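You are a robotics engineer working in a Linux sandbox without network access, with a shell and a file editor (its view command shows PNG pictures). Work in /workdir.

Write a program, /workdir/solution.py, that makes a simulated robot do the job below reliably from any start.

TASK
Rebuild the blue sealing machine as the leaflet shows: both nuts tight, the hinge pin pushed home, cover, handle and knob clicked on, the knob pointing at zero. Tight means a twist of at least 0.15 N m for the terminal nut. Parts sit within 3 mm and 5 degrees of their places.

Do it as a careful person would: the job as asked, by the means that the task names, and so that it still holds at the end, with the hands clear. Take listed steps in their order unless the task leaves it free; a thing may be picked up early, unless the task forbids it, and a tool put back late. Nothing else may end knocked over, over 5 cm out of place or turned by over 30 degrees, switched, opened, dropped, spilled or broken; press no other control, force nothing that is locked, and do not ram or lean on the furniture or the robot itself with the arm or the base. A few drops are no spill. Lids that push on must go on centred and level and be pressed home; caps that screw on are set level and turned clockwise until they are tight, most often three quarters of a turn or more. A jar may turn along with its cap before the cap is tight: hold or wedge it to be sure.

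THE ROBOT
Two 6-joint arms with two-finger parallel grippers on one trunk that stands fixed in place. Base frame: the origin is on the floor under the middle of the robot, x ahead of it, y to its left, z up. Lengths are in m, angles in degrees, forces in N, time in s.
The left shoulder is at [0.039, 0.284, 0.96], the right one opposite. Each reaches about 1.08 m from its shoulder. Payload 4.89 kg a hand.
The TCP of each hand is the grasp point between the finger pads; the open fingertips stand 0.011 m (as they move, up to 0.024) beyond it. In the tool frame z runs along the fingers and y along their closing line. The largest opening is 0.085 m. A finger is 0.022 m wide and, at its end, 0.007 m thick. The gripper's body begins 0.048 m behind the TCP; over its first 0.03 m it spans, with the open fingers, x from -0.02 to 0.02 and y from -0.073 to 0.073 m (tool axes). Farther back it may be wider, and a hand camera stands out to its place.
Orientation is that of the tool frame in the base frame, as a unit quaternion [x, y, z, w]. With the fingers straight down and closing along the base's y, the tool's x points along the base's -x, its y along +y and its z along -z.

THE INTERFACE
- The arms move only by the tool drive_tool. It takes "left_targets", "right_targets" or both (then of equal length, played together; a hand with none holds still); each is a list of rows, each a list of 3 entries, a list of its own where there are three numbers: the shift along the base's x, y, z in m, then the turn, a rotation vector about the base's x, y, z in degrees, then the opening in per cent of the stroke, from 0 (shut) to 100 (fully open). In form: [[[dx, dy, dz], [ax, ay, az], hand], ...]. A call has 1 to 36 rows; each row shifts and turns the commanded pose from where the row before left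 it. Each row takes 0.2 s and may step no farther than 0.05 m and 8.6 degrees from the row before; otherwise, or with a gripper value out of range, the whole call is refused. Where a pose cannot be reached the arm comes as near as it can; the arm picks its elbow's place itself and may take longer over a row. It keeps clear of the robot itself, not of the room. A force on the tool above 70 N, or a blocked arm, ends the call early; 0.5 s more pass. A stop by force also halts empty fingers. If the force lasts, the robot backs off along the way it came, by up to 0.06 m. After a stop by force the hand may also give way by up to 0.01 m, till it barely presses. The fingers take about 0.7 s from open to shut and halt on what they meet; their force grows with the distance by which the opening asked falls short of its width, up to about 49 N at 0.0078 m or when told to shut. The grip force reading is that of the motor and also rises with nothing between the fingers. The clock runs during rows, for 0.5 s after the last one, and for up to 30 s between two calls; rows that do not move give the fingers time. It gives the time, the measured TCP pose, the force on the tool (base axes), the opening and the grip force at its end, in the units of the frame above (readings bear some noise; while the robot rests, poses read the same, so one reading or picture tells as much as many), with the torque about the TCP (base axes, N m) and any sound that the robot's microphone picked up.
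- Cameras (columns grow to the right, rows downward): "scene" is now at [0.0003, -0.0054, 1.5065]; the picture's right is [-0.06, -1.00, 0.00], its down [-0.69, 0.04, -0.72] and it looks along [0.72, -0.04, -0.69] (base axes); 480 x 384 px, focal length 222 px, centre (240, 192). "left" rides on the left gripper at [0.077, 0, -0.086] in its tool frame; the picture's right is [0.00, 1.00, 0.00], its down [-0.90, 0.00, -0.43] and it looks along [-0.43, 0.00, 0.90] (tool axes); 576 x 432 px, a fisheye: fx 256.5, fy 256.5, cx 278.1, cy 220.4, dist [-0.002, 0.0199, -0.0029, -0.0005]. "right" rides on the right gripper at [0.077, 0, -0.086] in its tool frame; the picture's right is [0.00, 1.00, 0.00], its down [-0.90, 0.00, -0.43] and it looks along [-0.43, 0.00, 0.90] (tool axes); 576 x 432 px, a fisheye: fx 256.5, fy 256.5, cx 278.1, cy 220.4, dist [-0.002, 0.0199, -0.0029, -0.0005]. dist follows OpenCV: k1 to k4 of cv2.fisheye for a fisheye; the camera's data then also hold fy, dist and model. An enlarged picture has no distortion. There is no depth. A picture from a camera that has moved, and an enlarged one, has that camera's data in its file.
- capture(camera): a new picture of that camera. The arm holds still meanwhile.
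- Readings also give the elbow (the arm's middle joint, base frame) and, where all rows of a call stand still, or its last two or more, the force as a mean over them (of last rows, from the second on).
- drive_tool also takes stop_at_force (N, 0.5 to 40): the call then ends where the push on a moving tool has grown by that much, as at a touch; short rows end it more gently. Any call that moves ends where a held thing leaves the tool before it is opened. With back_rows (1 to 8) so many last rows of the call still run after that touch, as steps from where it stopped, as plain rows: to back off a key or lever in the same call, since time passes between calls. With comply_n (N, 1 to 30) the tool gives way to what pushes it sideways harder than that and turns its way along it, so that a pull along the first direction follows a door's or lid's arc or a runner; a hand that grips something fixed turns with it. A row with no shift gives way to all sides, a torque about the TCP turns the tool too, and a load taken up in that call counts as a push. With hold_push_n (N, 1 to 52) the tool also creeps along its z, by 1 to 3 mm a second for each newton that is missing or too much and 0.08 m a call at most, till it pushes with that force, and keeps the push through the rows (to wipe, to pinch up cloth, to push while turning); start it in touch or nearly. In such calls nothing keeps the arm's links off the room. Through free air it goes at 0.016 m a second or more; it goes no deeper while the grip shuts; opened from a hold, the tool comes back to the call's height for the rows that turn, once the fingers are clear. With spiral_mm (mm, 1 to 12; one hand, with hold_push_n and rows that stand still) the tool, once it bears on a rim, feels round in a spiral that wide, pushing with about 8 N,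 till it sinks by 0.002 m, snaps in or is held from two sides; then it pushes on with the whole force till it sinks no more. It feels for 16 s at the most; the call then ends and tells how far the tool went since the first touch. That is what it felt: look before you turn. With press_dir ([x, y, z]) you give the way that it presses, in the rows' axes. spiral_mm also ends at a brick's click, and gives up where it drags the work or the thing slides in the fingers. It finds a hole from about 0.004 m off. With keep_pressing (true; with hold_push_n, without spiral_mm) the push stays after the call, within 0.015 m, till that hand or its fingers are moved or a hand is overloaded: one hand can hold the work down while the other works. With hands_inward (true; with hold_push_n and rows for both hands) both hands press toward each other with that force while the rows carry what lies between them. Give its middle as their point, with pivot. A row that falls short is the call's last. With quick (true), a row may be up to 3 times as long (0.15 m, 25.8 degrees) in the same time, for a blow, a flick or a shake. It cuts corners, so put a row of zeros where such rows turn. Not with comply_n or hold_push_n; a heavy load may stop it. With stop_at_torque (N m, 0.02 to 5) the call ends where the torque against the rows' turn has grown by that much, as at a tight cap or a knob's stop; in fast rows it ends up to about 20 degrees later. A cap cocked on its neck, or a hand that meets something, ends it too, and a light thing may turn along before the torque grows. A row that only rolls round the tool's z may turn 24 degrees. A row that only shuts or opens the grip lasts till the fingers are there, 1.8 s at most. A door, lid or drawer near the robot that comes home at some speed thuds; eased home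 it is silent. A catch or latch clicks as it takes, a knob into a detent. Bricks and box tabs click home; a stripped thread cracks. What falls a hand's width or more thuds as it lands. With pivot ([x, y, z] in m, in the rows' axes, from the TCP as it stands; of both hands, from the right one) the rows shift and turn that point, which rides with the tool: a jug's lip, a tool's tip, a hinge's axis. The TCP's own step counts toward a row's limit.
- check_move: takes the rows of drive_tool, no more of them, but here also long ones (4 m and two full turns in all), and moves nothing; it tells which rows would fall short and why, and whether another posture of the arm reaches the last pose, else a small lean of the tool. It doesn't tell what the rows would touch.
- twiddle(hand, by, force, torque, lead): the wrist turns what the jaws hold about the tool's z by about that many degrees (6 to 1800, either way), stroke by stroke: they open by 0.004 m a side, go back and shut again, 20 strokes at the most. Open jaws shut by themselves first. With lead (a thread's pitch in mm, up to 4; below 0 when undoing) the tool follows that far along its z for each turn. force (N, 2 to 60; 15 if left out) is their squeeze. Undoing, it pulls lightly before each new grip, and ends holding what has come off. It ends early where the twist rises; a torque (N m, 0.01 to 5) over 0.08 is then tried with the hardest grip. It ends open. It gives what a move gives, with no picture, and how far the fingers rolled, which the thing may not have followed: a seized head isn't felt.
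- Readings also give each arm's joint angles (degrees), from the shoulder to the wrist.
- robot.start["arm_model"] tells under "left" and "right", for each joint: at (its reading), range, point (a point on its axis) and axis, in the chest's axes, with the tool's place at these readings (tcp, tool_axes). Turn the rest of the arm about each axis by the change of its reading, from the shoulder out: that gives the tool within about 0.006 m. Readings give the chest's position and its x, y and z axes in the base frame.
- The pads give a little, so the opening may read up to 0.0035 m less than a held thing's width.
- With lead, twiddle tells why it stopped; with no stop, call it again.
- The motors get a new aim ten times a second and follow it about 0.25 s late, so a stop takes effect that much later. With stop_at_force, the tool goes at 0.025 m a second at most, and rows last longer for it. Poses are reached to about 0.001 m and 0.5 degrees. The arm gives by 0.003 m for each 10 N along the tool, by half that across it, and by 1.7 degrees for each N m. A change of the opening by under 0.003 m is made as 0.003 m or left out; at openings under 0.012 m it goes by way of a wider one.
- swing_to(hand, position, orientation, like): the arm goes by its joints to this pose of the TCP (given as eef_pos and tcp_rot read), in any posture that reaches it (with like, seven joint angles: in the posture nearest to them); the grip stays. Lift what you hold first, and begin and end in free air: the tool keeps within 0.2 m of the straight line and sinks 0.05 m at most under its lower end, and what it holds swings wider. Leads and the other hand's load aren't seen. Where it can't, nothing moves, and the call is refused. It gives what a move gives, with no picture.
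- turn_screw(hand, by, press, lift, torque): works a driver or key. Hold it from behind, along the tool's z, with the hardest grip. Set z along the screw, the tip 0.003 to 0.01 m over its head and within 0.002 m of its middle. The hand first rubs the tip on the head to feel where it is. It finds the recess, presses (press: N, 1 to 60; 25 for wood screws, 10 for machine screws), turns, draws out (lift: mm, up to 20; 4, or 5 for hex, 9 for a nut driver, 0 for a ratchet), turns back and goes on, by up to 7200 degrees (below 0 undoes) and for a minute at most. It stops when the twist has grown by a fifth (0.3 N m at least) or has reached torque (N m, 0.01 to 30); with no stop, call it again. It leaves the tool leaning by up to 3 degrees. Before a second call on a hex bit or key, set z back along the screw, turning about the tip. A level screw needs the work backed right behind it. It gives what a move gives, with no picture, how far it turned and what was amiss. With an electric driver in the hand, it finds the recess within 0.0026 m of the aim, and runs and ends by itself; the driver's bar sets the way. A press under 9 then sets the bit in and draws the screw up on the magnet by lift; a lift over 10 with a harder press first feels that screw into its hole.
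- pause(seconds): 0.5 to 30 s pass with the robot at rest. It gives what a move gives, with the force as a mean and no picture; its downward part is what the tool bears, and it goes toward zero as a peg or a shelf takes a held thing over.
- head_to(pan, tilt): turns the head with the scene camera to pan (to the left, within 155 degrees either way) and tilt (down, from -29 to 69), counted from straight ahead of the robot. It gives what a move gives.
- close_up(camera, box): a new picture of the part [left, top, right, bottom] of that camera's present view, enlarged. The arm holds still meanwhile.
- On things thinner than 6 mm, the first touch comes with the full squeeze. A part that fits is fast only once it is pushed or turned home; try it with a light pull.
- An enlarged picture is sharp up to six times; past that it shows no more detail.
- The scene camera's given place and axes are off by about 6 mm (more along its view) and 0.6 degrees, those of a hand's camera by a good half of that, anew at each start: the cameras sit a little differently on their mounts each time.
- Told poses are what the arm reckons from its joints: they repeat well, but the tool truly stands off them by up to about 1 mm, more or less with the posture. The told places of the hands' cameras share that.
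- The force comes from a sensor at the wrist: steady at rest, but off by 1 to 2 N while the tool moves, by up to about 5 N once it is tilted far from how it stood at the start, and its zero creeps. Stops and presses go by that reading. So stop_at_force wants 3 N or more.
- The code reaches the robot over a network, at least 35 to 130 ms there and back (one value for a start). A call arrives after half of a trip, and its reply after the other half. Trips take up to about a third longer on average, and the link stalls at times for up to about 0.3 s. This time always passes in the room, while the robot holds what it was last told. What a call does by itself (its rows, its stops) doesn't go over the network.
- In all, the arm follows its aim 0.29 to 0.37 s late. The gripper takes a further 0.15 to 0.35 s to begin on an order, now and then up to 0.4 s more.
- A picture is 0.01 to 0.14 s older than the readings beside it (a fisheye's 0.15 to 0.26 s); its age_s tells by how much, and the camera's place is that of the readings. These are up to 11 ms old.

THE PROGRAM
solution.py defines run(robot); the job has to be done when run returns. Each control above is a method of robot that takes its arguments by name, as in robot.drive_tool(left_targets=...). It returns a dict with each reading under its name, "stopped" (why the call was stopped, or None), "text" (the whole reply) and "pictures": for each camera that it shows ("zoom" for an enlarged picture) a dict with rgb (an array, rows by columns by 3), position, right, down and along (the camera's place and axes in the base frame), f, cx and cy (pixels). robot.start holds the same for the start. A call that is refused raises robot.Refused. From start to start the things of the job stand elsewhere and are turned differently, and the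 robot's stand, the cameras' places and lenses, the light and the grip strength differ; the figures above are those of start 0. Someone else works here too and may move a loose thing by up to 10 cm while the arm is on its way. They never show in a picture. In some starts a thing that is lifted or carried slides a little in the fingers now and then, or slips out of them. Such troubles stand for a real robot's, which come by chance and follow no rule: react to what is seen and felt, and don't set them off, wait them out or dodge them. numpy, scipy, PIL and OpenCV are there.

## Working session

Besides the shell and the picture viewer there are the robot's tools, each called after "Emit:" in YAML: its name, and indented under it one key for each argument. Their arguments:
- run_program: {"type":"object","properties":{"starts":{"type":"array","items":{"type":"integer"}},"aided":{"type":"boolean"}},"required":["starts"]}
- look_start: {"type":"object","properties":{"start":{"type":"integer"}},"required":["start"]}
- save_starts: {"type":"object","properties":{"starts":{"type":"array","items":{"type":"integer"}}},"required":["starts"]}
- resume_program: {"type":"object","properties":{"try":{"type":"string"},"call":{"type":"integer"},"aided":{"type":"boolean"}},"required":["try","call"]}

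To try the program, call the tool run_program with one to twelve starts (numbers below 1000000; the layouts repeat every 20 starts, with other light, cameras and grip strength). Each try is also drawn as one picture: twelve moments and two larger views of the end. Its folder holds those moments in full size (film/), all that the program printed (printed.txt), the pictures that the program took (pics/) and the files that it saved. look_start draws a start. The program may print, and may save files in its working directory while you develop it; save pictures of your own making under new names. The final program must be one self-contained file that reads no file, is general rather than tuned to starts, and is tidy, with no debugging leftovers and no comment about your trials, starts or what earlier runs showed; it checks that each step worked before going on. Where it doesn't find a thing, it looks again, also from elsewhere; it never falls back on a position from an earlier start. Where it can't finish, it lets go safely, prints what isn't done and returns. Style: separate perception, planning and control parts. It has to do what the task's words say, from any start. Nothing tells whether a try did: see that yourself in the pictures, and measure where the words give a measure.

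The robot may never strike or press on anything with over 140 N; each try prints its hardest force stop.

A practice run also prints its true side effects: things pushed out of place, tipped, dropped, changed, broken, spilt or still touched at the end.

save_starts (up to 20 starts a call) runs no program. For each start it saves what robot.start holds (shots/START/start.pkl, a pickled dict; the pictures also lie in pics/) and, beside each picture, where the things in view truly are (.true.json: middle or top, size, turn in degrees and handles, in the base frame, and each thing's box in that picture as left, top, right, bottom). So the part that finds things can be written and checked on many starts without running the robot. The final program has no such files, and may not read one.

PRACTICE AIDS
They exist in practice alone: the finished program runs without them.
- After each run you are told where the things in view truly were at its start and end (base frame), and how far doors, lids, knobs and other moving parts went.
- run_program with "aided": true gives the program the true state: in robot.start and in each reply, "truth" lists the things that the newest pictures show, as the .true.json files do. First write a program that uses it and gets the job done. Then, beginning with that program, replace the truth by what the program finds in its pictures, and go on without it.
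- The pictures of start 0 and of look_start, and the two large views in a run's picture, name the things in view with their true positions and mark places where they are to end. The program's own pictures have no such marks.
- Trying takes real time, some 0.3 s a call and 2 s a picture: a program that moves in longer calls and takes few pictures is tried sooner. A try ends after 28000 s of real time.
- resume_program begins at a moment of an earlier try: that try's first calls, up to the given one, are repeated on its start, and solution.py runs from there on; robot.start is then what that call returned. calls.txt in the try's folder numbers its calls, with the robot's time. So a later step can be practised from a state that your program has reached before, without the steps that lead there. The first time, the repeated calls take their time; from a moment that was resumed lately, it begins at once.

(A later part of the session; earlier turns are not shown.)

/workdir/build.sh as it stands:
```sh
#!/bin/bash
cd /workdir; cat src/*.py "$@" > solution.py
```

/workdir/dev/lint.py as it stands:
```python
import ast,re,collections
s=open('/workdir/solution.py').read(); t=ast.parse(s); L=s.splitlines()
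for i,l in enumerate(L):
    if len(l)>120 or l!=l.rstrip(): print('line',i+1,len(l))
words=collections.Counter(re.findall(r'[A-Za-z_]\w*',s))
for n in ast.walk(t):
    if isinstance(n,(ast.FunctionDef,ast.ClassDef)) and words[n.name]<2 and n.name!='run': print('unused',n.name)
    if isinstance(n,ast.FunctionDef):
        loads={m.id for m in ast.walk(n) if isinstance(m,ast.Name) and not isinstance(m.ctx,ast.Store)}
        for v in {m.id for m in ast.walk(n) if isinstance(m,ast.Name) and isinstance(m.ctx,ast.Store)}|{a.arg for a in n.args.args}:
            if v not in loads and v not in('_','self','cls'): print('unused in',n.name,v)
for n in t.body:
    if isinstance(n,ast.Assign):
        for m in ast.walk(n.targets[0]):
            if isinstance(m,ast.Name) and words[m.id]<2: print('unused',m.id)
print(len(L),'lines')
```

```bash
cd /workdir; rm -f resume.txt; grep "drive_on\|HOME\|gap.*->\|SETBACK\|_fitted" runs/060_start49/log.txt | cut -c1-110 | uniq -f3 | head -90
```

```text
 537  994    f003_fitted d 1.1 -3.0 -0.7 0.0 0.0 5.2 sup 0.83 n 129
 537  994  drive_on 20.0 0.801 -0.034 0.730 -42 up 0.0 0.0 1.0
 545 1009    gap 77.5 -> 78.0 -1 -1 -0
 546 1010    gap 73.9 -> 76.4 2 2 1
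 548 1013    gap 70.4 -> 73.3 4 5 2
 550 1016    gap 66.8 -> 69.9 5 9 5
 552 1023    gap 63.2 -> 66.3 6 9 7
 554 1025    gap 59.6 -> 64.0 7 9 10
 556 1028    gap 56.1 -> 64.0 8 7 7
 558 1030    gap 52.5 -> 64.0 7 4 9
 564 1036    gap 85.3 -> 85.3 0 0 -0
 569 1038    f007_fitted d 0.7 11.3 -1.3 0.0 -0.0 1.2 sup 0.77 n 92
 569 1038  drive_on 5.7 0.801 -0.035 0.730 -42 up -0.0 0.0 1.0
 577 1050    gap 63.2 -> 63.2 -0 0 0
 578 1051    gap 59.7 -> 60.8 2 2 0
 580 1054    gap 56.1 -> 58.0 4 5 2
 582 1057    gap 52.5 -> 56.4 1 5 4
 589 1064    gap 71.2 -> 71.2 -0 -0 -0
 594 1067    f011_fitted d -0.3 17.4 -0.9 0.1 0.0 1.9 sup 0.74 n 68
 594 1067 HOME 0.801 -0.035 0.731 -43 up -0.0 0.0 1.0
 602 1082    gap 0.0 -> 16.1 0 -0 0
 611 1091    gap 24.0 -> 23.9 0 1 0
 613 1093    gap 32.0 -> 32.0 0 0 -1
 619 1098    f015_fitted d 0.1 4.5 -0.2 0.0 0.0 -0.4 sup 0.81 n 113
 619 1098  drive_on 12.5 0.801 -0.035 0.730 -43 up 0.0 0.0 1.0
 628 1113    gap 70.0 -> 70.5 -0 -0 -0
 629 1114    gap 66.5 -> 68.1 2 2 0
 631 1117    gap 63.0 -> 65.3 6 5 1
 633 1120    gap 59.5 -> 64.0 7 7 3
 635 1122    gap 56.0 -> 64.0 6 6 4
 637 1124    gap 52.5 -> 64.0 6 8 6
 644 1131    gap 78.0 -> 77.5 -0 0 -0
 649 1133    f019_fitted d 0.3 11.0 -1.1 -0.0 -0.0 0.3 sup 0.79 n 93
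 649 1133  drive_on 6.0 0.801 -0.035 0.730 -43 up -0.0 0.0 1.0
 657 1145    gap 63.5 -> 63.7 -0 0 0
 658 1146    gap 59.8 -> 61.1 2 2 0
 660 1148    gap 56.2 -> 58.5 4 5 2
 662 1151    gap 52.5 -> 56.4 4 5 4
 667 1156    gap 71.5 -> 71.2 -0 -0 0
 672 1158    f023_fitted d 0.1 17.4 -0.9 0.1 0.0 0.4 sup 0.77 n 70
 672 1158 HOME 0.801 -0.035 0.730 -43 up -0.0 0.0 1.0
 680 1173    gap 0.0 -> 16.1 -0 -0 -0
 695 1187    gap 24.0 -> 24.4 -0 0 -0
 697 1190    gap 32.0 -> 32.5 -0 -0 -0
 704 1200    f027_fitted d 0.3 -4.0 -0.6 0.0 0.0 0.2 sup 0.79 n 129
 704 1200  drive_on 21.0 0.801 -0.035 0.730 -43 up 0.0 0.0 1.0
 712 1214    gap 78.5 -> 78.5 0 0 0
 713 1215    gap 75.2 -> 76.7 2 2 1
 715 1217    gap 72.0 -> 74.1 6 6 2
 717 1220    gap 68.7 -> 71.5 6 7 5
 719 1223    gap 65.5 -> 68.4 8 9 6
 721 1226    gap 62.2 -> 65.3 9 10 6
 723 1228    gap 59.0 -> 64.0 4 7 7
 725 1230    gap 55.7 -> 64.0 0 4 8
 727 1232    gap 52.5 -> 64.0 -0 2 9
 731 1237    gap 85.3 -> 85.3 -0 0 0
 736 1239    f031_fitted d 0.7 11.4 -1.2 0.0 0.0 -0.0 sup 0.75 n 94
 736 1239  drive_on 5.6 0.800 -0.036 0.730 -43 up -0.0 0.0 1.0
 744 1251    gap 63.1 -> 63.2 1 0 -0
 745 1252    gap 59.6 -> 61.1 4 3 1
 747 1255    gap 56.0 -> 58.8 6 5 2
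 749 1257    gap 52.5 -> 55.6 5 8 4
 756 1264    gap 71.1 -> 71.2 1 -0 -1
 761 1266    f035_fitted d 0.4 17.1 -1.2 0.1 -0.0 0.8 sup 0.76 n 70
 761 1266 HOME 0.800 -0.037 0.730 -43 up -0.0 0.0 1.0
 770 1282    gap 0.0 -> 16.1 -0 -0 0
 777 1289    gap 24.0 -> 24.4 0 1 0
 779 1292    gap 32.0 -> 32.5 -0 0 -0
 786 1302    f039_fitted d 0.1 12.2 -0.4 0.0 -0.0 0.3 sup 0.86 n 93
 786 1302  drive_on 4.8 0.800 -0.037 0.730 -43 up 0.0 0.0 1.0
 795 1317    gap 62.3 -> 62.4 1 0 0
 796 1318    gap 59.0 -> 60.3 3 2 1
 798 1321    gap 55.8 -> 57.7 4 4 3
 800 1324    gap 52.5 -> 55.6 2 5 6
 807 1331    gap 70.3 -> 69.9 0 0 -0
 812 1333    f043_fitted d 0.4 17.1 -1.1 0.1 0.0 0.6 sup 0.75 n 68
 812 1333 HOME 0.800 -0.036 0.730 -43 up -0.0 0.0 1.0
 821 1348    gap 0.0 -> 16.1 0 -0 -0
 831 1358    gap 24.0 -> 24.4 0 -0 -1
 833 1361    gap 32.0 -> 32.5 -0 0 -1
 840 1371    f047_fitted d 0.0 8.0 -0.4 0.0 0.0 0.2 sup 0.83 n 103
 840 1371  drive_on 9.0 0.800 -0.037 0.730 -43 up 0.0 0.0 1.0
 848 1385    gap 66.5 -> 66.3 -0 0 -0
 849 1386    gap 63.0 -> 64.5 5 3 1
 851 1388    gap 59.5 -> 61.9 6 4 4
 853 1392    gap 56.0 -> 59.3 7 6 7
 855 1394    gap 52.5 -> 55.6 10 8 9
 862 1402    gap 74.5 -> 74.9 -0 1 -0
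 867 1404    f051_fitted d 0.2 17.2 -1.2 0.1 -0.0 0.9 sup 0.74 n 71
 867 1404 HOME 0.800 -0.037 0.731 -44 up -0.0 0.0 1.0
```

```bash
cd /workdir && ./build.sh && python3 dev/lint.py; wc -l solution.py; ls; grep -n "open(\|truth\|pickle\|imwrite" solution.py | head; python3 -c "import ast;ast.parse(open('solution.py').read())"; md5sum solution.py
```

```text
2879 lines
2879 solution.py
build.sh
ck
dev
ev
lg
pics
runs
shots
sm
snd
solution.py
src
src_042
src_050
src_054
src_058
src_059
src_ctx10
src_ctx5
src_ctx7
src_ctx8
src_ctx9
src_old
start0
f79f8176e7e065778c9992351009eb2f  solution.py
```

Emit:
run_program:
  starts: [124,125,126,127,128,129,130,131,132,133,134,135]

```text
start 124: the program ran to its end; ended at 955 s after 583 calls; force stops 0; side effects: none; picture: runs/061_start124/film.png
truly, at the start (base frame, m): sealing machine body middle [0.771, -0.118, 0.781], turned -93.0 degrees; insulating bar middle [0.636, 0.211, 0.736], turned 87.0 degrees; heating strip middle [0.646, 0.033, 0.748], turned -97.0 degrees; pressing arm middle [0.645, -0.296, 0.751], turned -88.0 degrees; hinge pin middle [0.754, -0.322, 0.755], turned -89.0 degrees; terminal nut middle [0.868, 0.179, 0.736], turned -97.0 degrees; terminal nut middle [0.786, 0.122, 0.736], turned -111.0 degrees; strip cover middle [0.726, 0.207, 0.738], turned -114.0 degrees; arm handle middle [0.955, 0.151, 0.737], turned -104.0 degrees; timer knob middle [0.796, -0.413, 0.738], turned 5.0 degrees; year block middle [0.646, -0.537, 0.753], turned -95.0 degrees; day block middle [0.701, -0.542, 0.753], turned -95.0 degrees; pin rest middle [0.754, -0.323, 0.743], turned -89.0 degrees; strip rest middle [0.646, 0.033, 0.738], turned -97.0 degrees; month block middle [0.641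, -0.592, 0.753], turned -95.0 degrees; month block middle [0.696, -0.597, 0.753], turned -95.0 degrees
truly, at the end (base frame, m): sealing machine body middle [0.772, -0.118, 0.781], turned -92.0 degrees; heating strip middle [0.789, -0.092, 0.793], turned 88.0 degrees; pressing arm middle [0.788, -0.117, 0.816], turned -92.0 degrees; hinge pin middle [0.777, -0.228, 0.822], turned -93.0 degrees; terminal nut middle [0.792, -0.008, 0.802], turned 152.0 degrees; strip cover middle [0.789, -0.091, 0.787], turned 88.0 degrees; arm handle middle [0.791, -0.031, 0.838], turned -92.0 degrees; timer knob middle [0.742, -0.086, 0.787], turned -92.0 degrees

start 125: the program ran to its end; ended at 960 s after 583 calls; force stops 0; side effects: none; picture: runs/061_start125/film.png
truly, at the start (base frame, m): sealing machine body middle [0.812, -0.003, 0.781], turned 84.0 degrees; insulating bar middle [0.645, -0.02, 0.736], turned -106.0 degrees; heating strip middle [0.712, 0.001, 0.748], turned -97.0 degrees; pressing arm middle [0.686, -0.235, 0.751], turned -90.0 degrees; hinge pin middle [0.792, -0.251, 0.755], turned -125.0 degrees; terminal nut middle [0.869, 0.3, 0.736], turned 38.0 degrees; terminal nut middle [0.927, 0.178, 0.736], turned 85.0 degrees; strip cover middle [0.806, 0.246, 0.738], turned -86.0 degrees; arm handle middle [0.947, 0.246, 0.737], turned -106.0 degrees; timer knob middle [0.824, -0.389, 0.738], turned 168.0 degrees; strip rest middle [0.712, 0.001, 0.738], turned -97.0 degrees; pin rest middle [0.791, -0.251, 0.743], turned -125.0 degrees
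truly, at the end (base frame, m): sealing machine body middle [0.812, -0.002, 0.781], turned 83.0 degrees; insulating bar middle [0.793, -0.027, 0.785], turned -97.0 degrees; heating strip middle [0.793, -0.027, 0.793], turned -97.0 degrees; pressing arm middle [0.796, -0.001, 0.816], turned 83.0 degrees; hinge pin middle [0.815, 0.108, 0.822], turned 83.0 degrees; terminal nut middle [0.803, 0.055, 0.802], turned 114.0 degrees; terminal nut middle [0.782, -0.109, 0.802], turned 59.0 degrees; strip cover middle [0.792, -0.027, 0.787], turned -97.0 degrees; arm handle middle [0.786, -0.087, 0.838], turned -97.0 degrees; timer knob middle [0.839, -0.036, 0.787], turned 83.0 degrees

start 126: the program ran to its end; ended at 971 s after 591 calls; force stops 0; side effects: none; picture: runs/061_start126/film.png
truly, at the start (base frame, m): sealing machine body middle [0.675, -0.067, 0.781], turned -44.0 degrees; insulating bar middle [0.337, 0.018, 0.736], turned -42.0 degrees; heating strip middle [0.551, -0.109, 0.748], turned -39.0 degrees; pressing arm middle [0.706, -0.288, 0.751], turned 144.0 degrees; hinge pin middle [0.799, -0.232, 0.755], turned -61.0 degrees; terminal nut middle [0.502, 0.186, 0.736], turned 25.0 degrees; terminal nut middle [0.493, 0.082, 0.736], turned 180.0 degrees; strip cover middle [0.412, 0.044, 0.738], turned -71.0 degrees; arm handle middle [0.56, 0.242, 0.737], turned 90.0 degrees; timer knob middle [0.911, -0.163, 0.738], turned -136.0 degrees; pin rest middle [0.799, -0.233, 0.743], turned -61.0 degrees; leaflet middle [0.791, 0.097, 0.863], turned -40.0 degrees; year block middle [0.965, -0.393, 0.753], turned -40.0 degrees; strip rest middle [0.551, -0.109, 0.738], turned -39.0 degrees; day block middle [1.0, -0.351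, 0.753], turned -40.0 degrees; month block middle [1.007, -0.429, 0.753], turned -40.0 degrees
truly, at the end (base frame, m): sealing machine body middle [0.675, -0.066, 0.781], turned -44.0 degrees; insulating bar middle [0.667, -0.036, 0.785], turned -44.0 degrees; heating strip middle [0.667, -0.036, 0.793], turned -44.0 degrees; pressing arm middle [0.686, -0.053, 0.816], turned -44.0 degrees; hinge pin middle [0.762, -0.135, 0.822], turned -44.0 degrees; terminal nut middle [0.727, -0.093, 0.802], turned -44.0 degrees; terminal nut middle [0.607, 0.021, 0.802], turned 123.0 degrees; strip cover middle [0.667, -0.036, 0.787], turned 136.0 degrees; arm handle middle [0.624, 0.006, 0.838], turned 136.0 degrees; timer knob middle [0.632, -0.068, 0.787], turned -43.0 degrees

start 127: the program ran to its end; ended at 1007 s after 639 calls; force stops 0; side effects: none; picture: runs/061_start127/film.png
truly, at the start (base frame, m): sealing machine body middle [0.774, 0.154, 0.781], turned -85.0 degrees; insulating bar middle [0.699, 0.381, 0.736], turned -64.0 degrees; heating strip middle [0.648, 0.194, 0.748], turned -98.0 degrees; pressing arm middle [0.697, -0.121, 0.751], turned -76.0 degrees; hinge pin middle [0.786, -0.022, 0.755], turned -84.0 degrees; terminal nut middle [0.776, 0.395, 0.736], turned -101.0 degrees; terminal nut middle [0.794, 0.353, 0.736], turned 117.0 degrees; strip cover middle [0.713, 0.482, 0.738], turned 3.0 degrees; arm handle middle [0.866, 0.442, 0.737], turned 129.0 degrees; timer knob middle [1.011, -0.106, 0.738], turned -176.0 degrees; strip rest middle [0.648, 0.194, 0.738], turned -98.0 degrees; pin rest middle [0.786, -0.023, 0.743], turned -84.0 degrees; year block middle [0.766, -0.303, 0.753], turned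 -83.0 degrees; day block middle [0.821, -0.296, 0.753], turned -83.0 degrees
truly, at the end (base frame, m): sealing machine body middle [0.774, 0.154, 0.781], turned -84.0 degrees; heating strip middle [0.788, 0.183, 0.793], turned 96.0 degrees; pressing arm middle [0.791, 0.157, 0.816], turned -85.0 degrees; hinge pin middle [0.795, 0.046, 0.822], turned -85.0 degrees; terminal nut middle [0.779, 0.265, 0.802], turned 156.0 degrees; terminal nut middle [0.796, 0.1, 0.802], turned 18.0 degrees; strip cover middle [0.788, 0.183, 0.787], turned -84.0 degrees; arm handle middle [0.783, 0.242, 0.838], turned 96.0 degrees; timer knob middle [0.741, 0.181, 0.787], turned -84.0 degrees

start 128: the program ran to its end; ended at 913 s after 583 calls; force stops 0; side effects: none; picture: runs/061_start128/film.png
truly, at the start (base frame, m): sealing machine body middle [0.744, -0.02, 0.781], turned -38.0 degrees; insulating bar middle [0.523, -0.044, 0.736], turned -39.0 degrees; heating strip middle [0.671, -0.121, 0.748], turned -42.0 degrees; pressing arm middle [0.882, -0.275, 0.751], turned -44.0 degrees; hinge pin middle [0.895, -0.169, 0.755], turned -12.0 degrees; terminal nut middle [0.597, 0.164, 0.736], turned -50.0 degrees; terminal nut middle [0.571, 0.073, 0.736], turned -43.0 degrees; strip cover middle [0.53, 0.015, 0.738], turned -48.0 degrees; arm handle middle [0.608, 0.259, 0.737], turned 64.0 degrees; timer knob middle [0.957, -0.244, 0.738], turned -2.0 degrees; strip rest middle [0.671, -0.121, 0.738], turned -42.0 degrees; leaflet middle [0.881, 0.105, 0.863], turned -40.0 degrees
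truly, at the end (base frame, m): sealing machine body middle [0.742, -0.019, 0.781], turned -38.0 degrees; heating strip middle [0.73, 0.01, 0.793], turned -38.0 degrees; pressing arm middle [0.751, -0.005, 0.816], turned -38.0 degrees; hinge pin middle [0.835, -0.078, 0.822], turned -38.0 degrees; terminal nut middle [0.664, 0.061, 0.802], turned -115.0 degrees; strip cover middle [0.73, 0.01, 0.787], turned -37.0 degrees; arm handle middle [0.683, 0.048, 0.838], turned -38.0 degrees; timer knob middle [0.699, -0.025, 0.787], turned -38.0 degrees

start 129: the program ran to its end; ended at 1836 s after 805 calls; force stops 0; side effects: none; picture: runs/061_start129/film.png
truly, at the start (base frame, m): sealing machine body middle [0.799, -0.035, 0.781], turned -44.0 degrees; insulating bar middle [0.491, 0.088, 0.736], turned -28.0 degrees; heating strip middle [0.689, -0.069, 0.748], turned -49.0 degrees; pressing arm middle [0.835, -0.251, 0.751], turned -46.0 degrees; hinge pin middle [0.944, -0.151, 0.755], turned -52.0 degrees; terminal nut middle [0.711, 0.161, 0.736], turned -40.0 degrees; terminal nut middle [0.67, 0.191, 0.736], turned 158.0 degrees; strip cover middle [0.551, 0.167, 0.738], turned -47.0 degrees; arm handle middle [0.73, 0.278, 0.737], turned 175.0 degrees; timer knob middle [1.002, -0.216, 0.738], turned 173.0 degrees; strip rest middle [0.689, -0.069, 0.738], turned -49.0 degrees; leaflet middle [0.948, 0.103, 0.863], turned -49.0 degrees
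truly, at the end (base frame, m): sealing machine body middle [0.798, -0.035, 0.781], turned -43.0 degrees; heating strip middle [0.79, -0.004, 0.793], turned 137.0 degrees; pressing arm middle [0.809, -0.022, 0.816], turned -43.0 degrees; hinge pin middle [0.885, -0.103, 0.821], turned -44.0 degrees; terminal nut middle [0.729, 0.052, 0.802], turned -96.0 degrees; strip cover middle [0.79, -0.005, 0.787], turned 137.0 degrees; arm handle middle [0.747, 0.037, 0.838], turned 136.0 degrees; timer knob middle [0.755, -0.037, 0.787], turned -44.0 degrees
arm: the right arm was stopped (stopped in row 12 (right hand): the held thing left the tool; the commanded pose is now the measured one)
arm: the fingers did not get hold of it
arm: the fingers did not get hold of it
arm: the fingers did not get hold of it

start 130: the program ran to its end; ended at 1180 s after 644 calls; force stops 0; side effects: none; picture: runs/061_start130/film.png
truly, at the start (base frame, m): sealing machine body middle [0.817, -0.078, 0.781], turned -47.0 degrees; insulating bar middle [0.541, 0.061, 0.736], turned 116.0 degrees; heating strip middle [0.631, -0.109, 0.748], turned -49.0 degrees; pressing arm middle [0.862, -0.299, 0.751], turned -58.0 degrees; hinge pin middle [1.021, -0.188, 0.755], turned -57.0 degrees; terminal nut middle [0.61, 0.154, 0.736], turned -95.0 degrees; terminal nut middle [0.694, 0.074, 0.736], turned -110.0 degrees; strip cover middle [0.562, 0.125, 0.738], turned -51.0 degrees; arm handle middle [0.751, 0.304, 0.737], turned 109.0 degrees; timer knob middle [0.949, -0.258, 0.738], turned -164.0 degrees; strip rest middle [0.631, -0.109, 0.738], turned -49.0 degrees; pin rest middle [1.021, -0.188, 0.743], turned -57.0 degrees; year block middle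 [1.043, -0.45, 0.753], turned -49.0 degrees
truly, at the end (base frame, m): sealing machine body middle [0.817, -0.077, 0.781], turned -47.0 degrees; heating strip middle [0.81, -0.047, 0.793], turned 133.0 degrees; pressing arm middle [0.828, -0.065, 0.816], turned -47.0 degrees; hinge pin middle [0.9, -0.15, 0.822], turned -47.0 degrees; terminal nut middle [0.753, 0.014, 0.802], turned -160.0 degrees; strip cover middle [0.81, -0.047, 0.787], turned 133.0 degrees; arm handle middle [0.769, -0.003, 0.838], turned 133.0 degrees; timer knob middle [0.774, -0.077, 0.787], turned -45.0 degrees
arm: the right arm was stopped (stopped in row 4 (right hand): the held thing left the tool; the commanded pose is now the measured one)

start 131: the program ran to its end; ended at 1015 s after 660 calls; force stops 0; side effects: none; picture: runs/061_start131/film.png
truly, at the start (base frame, m): sealing machine body middle [0.882, -0.09, 0.781], turned -100.0 degrees; insulating bar middle [0.975, 0.245, 0.736], turned -25.0 degrees; heating strip middle [0.751, -0.017, 0.748], turned -86.0 degrees; pressing arm middle [0.724, -0.264, 0.751], turned -76.0 degrees; hinge pin middle [0.864, -0.302, 0.755], turned -116.0 degrees; terminal nut middle [0.879, 0.147, 0.736], turned 63.0 degrees; terminal nut middle [0.834, 0.097, 0.736], turned 86.0 degrees; strip cover middle [0.791, 0.214, 0.738], turned -20.0 degrees; arm handle middle [0.952, 0.131, 0.737], turned -94.0 degrees; timer knob middle [0.796, -0.419, 0.738], turned 174.0 degrees; strip rest middle [0.751, -0.017, 0.738], turned -86.0 degrees
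truly, at the end (base frame, m): sealing machine body middle [0.882, -0.09, 0.781], turned -100.0 degrees; insulating bar middle [0.902, -0.066, 0.785], turned -100.0 degrees; heating strip middle [0.902, -0.067, 0.793], turned -100.0 degrees; pressing arm middle [0.898, -0.092, 0.816], turned -100.0 degrees; hinge pin middle [0.873, -0.2, 0.822], turned -100.0 degrees; terminal nut middle [0.917, 0.015, 0.802], turned 32.0 degrees; terminal nut middle [0.888, -0.148, 0.802], turned 17.0 degrees; strip cover middle [0.902, -0.066, 0.787], turned 80.0 degrees; arm handle middle [0.913, -0.007, 0.838], turned -100.0 degrees; timer knob middle [0.857, -0.055, 0.787], turned -100.0 degrees

start 132: the program ran to its end; ended at 1013 s after 640 calls; force stops 0; side effects: none; picture: runs/061_start132/film.png
truly, at the start (base frame, m): sealing machine body middle [0.778, -0.141, 0.781], turned 88.0 degrees; insulating bar middle [0.619, -0.01, 0.736], turned 90.0 degrees; heating strip middle [0.674, -0.083, 0.748], turned -89.0 degrees; pressing arm middle [0.662, -0.351, 0.751], turned -88.0 degrees; hinge pin middle [0.838, -0.353, 0.755], turned -89.0 degrees; terminal nut middle [0.803, 0.066, 0.736], turned -92.0 degrees; terminal nut middle [0.8, 0.14, 0.736], turned 78.0 degrees; strip cover middle [0.701, 0.088, 0.738], turned 167.0 degrees; arm handle middle [0.767, 0.208, 0.737], turned 118.0 degrees; timer knob middle [0.858, -0.415, 0.738], turned 4.0 degrees; strip rest middle [0.674, -0.083, 0.738], turned -89.0 degrees; pin rest middle [0.838, -0.353, 0.743], turned -89.0 degrees; year block middle [0.731, -0.566, 0.753], turned -88.0 degrees; day block middle [0.786, -0.565, 0.753], turned -88.0 degrees
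truly, at the end (base frame, m): sealing machine body middle [0.774, -0.139, 0.781], turned 90.0 degrees; pressing arm middle [0.758, -0.141, 0.816], turned 90.0 degrees; terminal nut middle [0.758, -0.249, 0.802], turned -36.0 degrees; strip cover middle [0.758, -0.166, 0.787], turned 90.0 degrees; arm handle middle [0.757, -0.227, 0.838], turned -91.0 degrees; timer knob middle [0.805, -0.17, 0.787], turned 90.0 degrees

start 133: the program ran to its end; ended at 1080 s after 644 calls; force stops 0; side effects: none; picture: runs/061_start133/film.png
truly, at the start (base frame, m): sealing machine body middle [0.872, -0.081, 0.781], turned -92.0 degrees; insulating bar middle [0.72, 0.21, 0.736], turned -82.0 degrees; heating strip middle [0.749, -0.05, 0.748], turned -91.0 degrees; pressing arm middle [0.745, -0.29, 0.751], turned 84.0 degrees; hinge pin middle [0.92, -0.258, 0.755], turned -86.0 degrees; terminal nut middle [0.91, 0.175, 0.736], turned -39.0 degrees; terminal nut middle [0.708, 0.078, 0.736], turned 121.0 degrees; strip cover middle [0.843, 0.233, 0.738], turned -88.0 degrees; arm handle middle [1.016, 0.24, 0.737], turned -121.0 degrees; timer knob middle [0.98, -0.373, 0.738], turned 35.0 degrees; year block middle [0.839, -0.514, 0.753], turned -85.0 degrees; month block middle [0.844, -0.569, 0.753], turned -85.0 degrees; day block middle [0.894, -0.509, 0.753], turned -85.0 degrees; strip rest middle [0.749, -0.05, 0.738], turned -91.0 degrees; month block middle [0.898, -0.564, 0.753], turned -85.0 degrees; type board middle [0.871, -0.566, 0.734], turned -85.0 degrees
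truly, at the end (base frame, m): sealing machine body middle [0.872, -0.081, 0.781], turned -92.0 degrees; insulating bar middle [0.889, -0.055, 0.785], turned -93.0 degrees; heating strip middle [0.889, -0.055, 0.793], turned -92.0 degrees; pressing arm middle [0.889, -0.081, 0.816], turned -93.0 degrees; hinge pin middle [0.877, -0.192, 0.822], turned -93.0 degrees; terminal nut middle [0.893, 0.028, 0.802], turned -106.0 degrees; terminal nut middle [0.886, -0.138, 0.802], turned 89.0 degrees; strip cover middle [0.889, -0.055, 0.787], turned -92.0 degrees; arm handle middle [0.893, 0.005, 0.838], turned -92.0 degrees; timer knob middle [0.842, -0.05, 0.787], turned -92.0 degrees

start 134: the program ran to its end; ended at 976 s after 621 calls; force stops 0; side effects: none; picture: runs/061_start134/film.png
truly, at the start (base frame, m): sealing machine body middle [0.676, -0.016, 0.781], turned -39.0 degrees; insulating bar middle [0.406, -0.048, 0.736], turned -34.0 degrees; heating strip middle [0.514, -0.041, 0.748], turned -23.0 degrees; pressing arm middle [0.734, -0.239, 0.751], turned -65.0 degrees; hinge pin middle [0.813, -0.135, 0.755], turned -40.0 degrees; terminal nut middle [0.442, 0.181, 0.736], turned 2.0 degrees; terminal nut middle [0.567, 0.205, 0.736], turned -140.0 degrees; strip cover middle [0.347, 0.067, 0.738], turned -105.0 degrees; arm handle middle [0.528, 0.26, 0.737], turned 99.0 degrees; timer knob middle [0.877, -0.322, 0.738], turned 126.0 degrees; strip rest middle [0.514, -0.041, 0.738], turned -23.0 degrees; leaflet middle [0.812, 0.106, 0.863], turned -38.0 degrees; pin rest middle [0.814, -0.135, 0.743], turned -40.0 degrees
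truly, at the end (base frame, m): sealing machine body middle [0.677, -0.015, 0.781], turned -39.0 degrees; heating strip middle [0.665, 0.013, 0.793], turned -39.0 degrees; pressing arm middle [0.686, -0.001, 0.816], turned -39.0 degrees; hinge pin middle [0.769, -0.076, 0.822], turned -39.0 degrees; terminal nut middle [0.601, 0.066, 0.802], turned -167.0 degrees; strip cover middle [0.666, 0.014, 0.787], turned 141.0 degrees; arm handle middle [0.619, 0.053, 0.838], turned -39.0 degrees; timer knob middle [0.634, -0.021, 0.787], turned -38.0 degrees

start 135: the program ran to its end; ended at 1015 s after 620 calls; force stops 0; side effects: none; picture: runs/061_start135/film.png
truly, at the start (base frame, m): sealing machine body middle [0.847, -0.008, 0.781], turned -94.0 degrees; insulating bar middle [0.698, 0.201, 0.736], turned 95.0 degrees; heating strip middle [0.722, 0.033, 0.748], turned -113.0 degrees; pressing arm middle [0.71, -0.213, 0.751], turned 72.0 degrees; hinge pin middle [0.819, -0.189, 0.755], turned -86.0 degrees; terminal nut middle [0.965, 0.246, 0.736], turned -66.0 degrees; terminal nut middle [0.788, 0.208, 0.736], turned 164.0 degrees; strip cover middle [0.84, 0.26, 0.738], turned -89.0 degrees; arm handle middle [0.894, 0.238, 0.737], turned 85.0 degrees; timer knob middle [0.899, -0.289, 0.738], turned -106.0 degrees; year block middle [0.731, -0.451, 0.753], turned -94.0 degrees; pin rest middle [0.819, -0.189, 0.743], turned -86.0 degrees; day block middle [0.786, -0.455, 0.753], turned -94.0 degrees; month block middle [0.728, -0.506, 0.753], turned -94.0 degrees; month block middle [0.783, -0.51, 0.753], turned -94.0 degrees; type board middle [0.755, -0.508, 0.734], turned -94.0 degrees
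truly, at the end (base frame, m): sealing machine body middle [0.844, -0.008, 0.781], turned -93.0 degrees; heating strip middle [0.862, 0.017, 0.793], turned 87.0 degrees; pressing arm middle [0.861, -0.008, 0.816], turned -93.0 degrees; hinge pin middle [0.848, -0.118, 0.822], turned -94.0 degrees; terminal nut middle [0.866, 0.1, 0.802], turned -108.0 degrees; strip cover middle [0.861, 0.018, 0.787], turned 87.0 degrees; arm handle middle [0.866, 0.078, 0.838], turned 87.0 degrees; timer knob middle [0.815, 0.023, 0.787], turned -93.0 degrees
```

View /workdir/runs/061_start129/film.png

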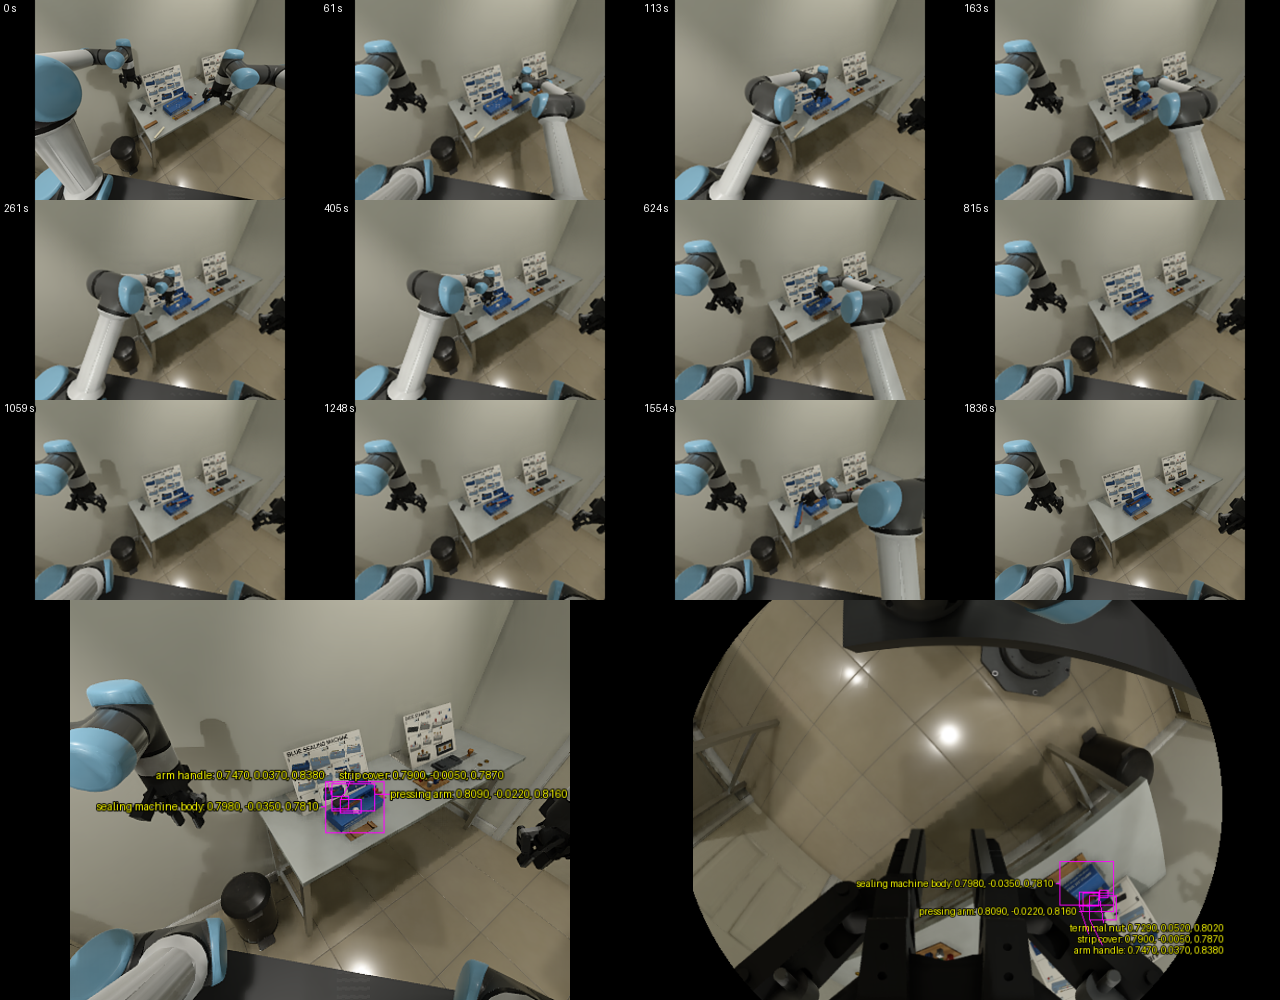

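View /workdir/runs/061_start132/film.png

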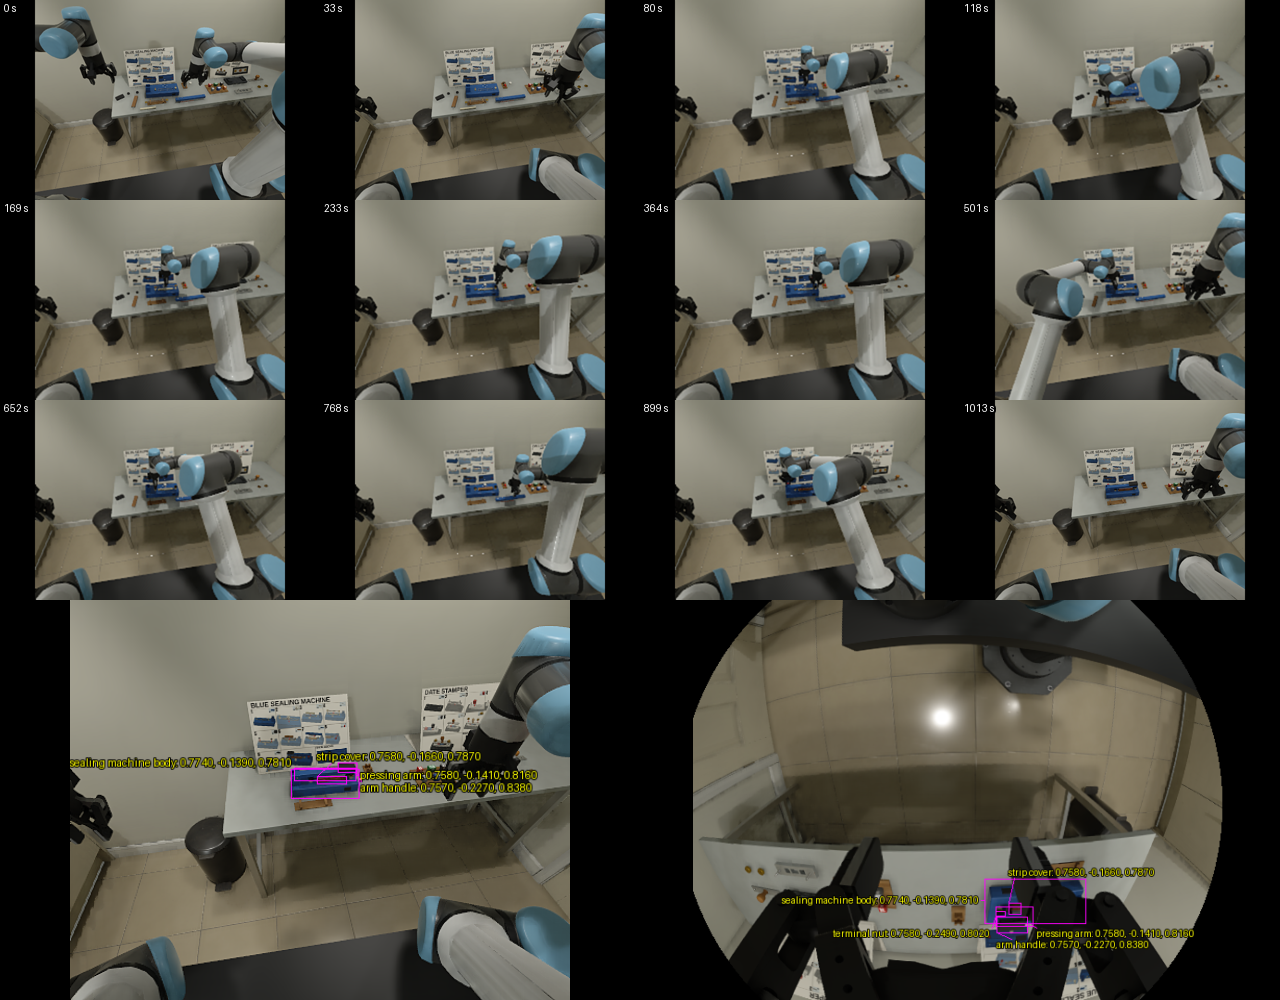

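```bash
cd /workdir; ls runs/061_start132 runs/061_start132/film; ls runs/061_start132/pics | tail -20; for s in 124 129 130 132; do echo == $s; cat runs/061_start$s/printed.txt; done; cat ck; cat ev | head -40
```

```text
runs/061_start132:
calls.txt
film
film.png
pics
printed.txt
solution.py

runs/061_start132/film:
00_0s.png
01_33s.png
02_80s.png
03_118s.png
04_169s.png
05_233s.png
06_364s.png
07_501s.png
08_652s.png
09_768s.png
10_899s.png
11_1013s.png
647_zoom.json
647_zoom.png
648_zoom.json
648_zoom.png
655_left.json
655_left.png
658_left.json
658_left.png
666_left.json
666_left.png
667_zoom.json
667_zoom.png
668_zoom.json
668_zoom.png
692_left.json
692_left.png
693_zoom.json
693_zoom.png
694_zoom.json
694_zoom.png
== 124
== 129
arm: the right arm was stopped (stopped in row 12 (right hand): the held thing left the tool; the commanded pose is now the measured one)
arm: the fingers did not get hold of it
arm: the fingers did not get hold of it
arm: the fingers did not get hold of it
== 130
arm: the right arm was stopped (stopped in row 4 (right hand): the held thing left the tool; the commanded pose is now the measured one)
== 132
#!/usr/bin/env python3
import sys,glob,re
for d in sorted(glob.glob('/workdir/runs/'+sys.argv[1])):
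    S={s.split(' real')[0]:s for s in open(d+'/log.txt').read().split('===== ')[1:]}; o=d.split('start')[1]+':'
    for n in ('first nut','second nut'):
        if n in S:
            t=re.findall(r'tighten (\d+) grip \S+ twist (\S+)',S[n]); r=re.findall(r'run_down (\d+)',S[n])
            o+=' nut %.1ft '%(sum(map(int,r))/360)+'/'.join(x[1] for x in t)
    if 'pin' in S:
        f=re.findall(r'_fitted d \S+ (\S+) .* sup (\S+)',S['pin']); F=[sum(float(x)**2 for x in m[:2])**.5 for m in re.findall(r' F (\S+) (\S+) (\S+) M',S['pin'])]
        o+=' pin '+' '.join('%.1f(%s)'%(17-float(a),b) for a,b in f[::2])+' Fmed %.0f max %.0f'%(sorted(F)[len(F)//2],max(F)) if F else ''
    o+=' snaps '+''.join(n[0] for n in S if 'heard: snap' in S[n])+' aligns '+''.join(str(S[n].count('aligned')) for n in S)
    print(o)
#!/bin/bash
grep -A1 'heard:\|HANDLE\|TRIAL\|at end\|NET\|TRUE' /workdir/runs/$1/log.txt | awk '/heard:/{sub(/.*heard:/,"",$0); printf "   %s", $0; f=1; next} f{for(i=1;i<=NF;i++) if($i=="F") printf " at %s %s %s", $(i+1),$(i+2),$(i+3); print ""; f=0} /HANDLE|TRIAL|at end|NET|TRUE/{print}'
```

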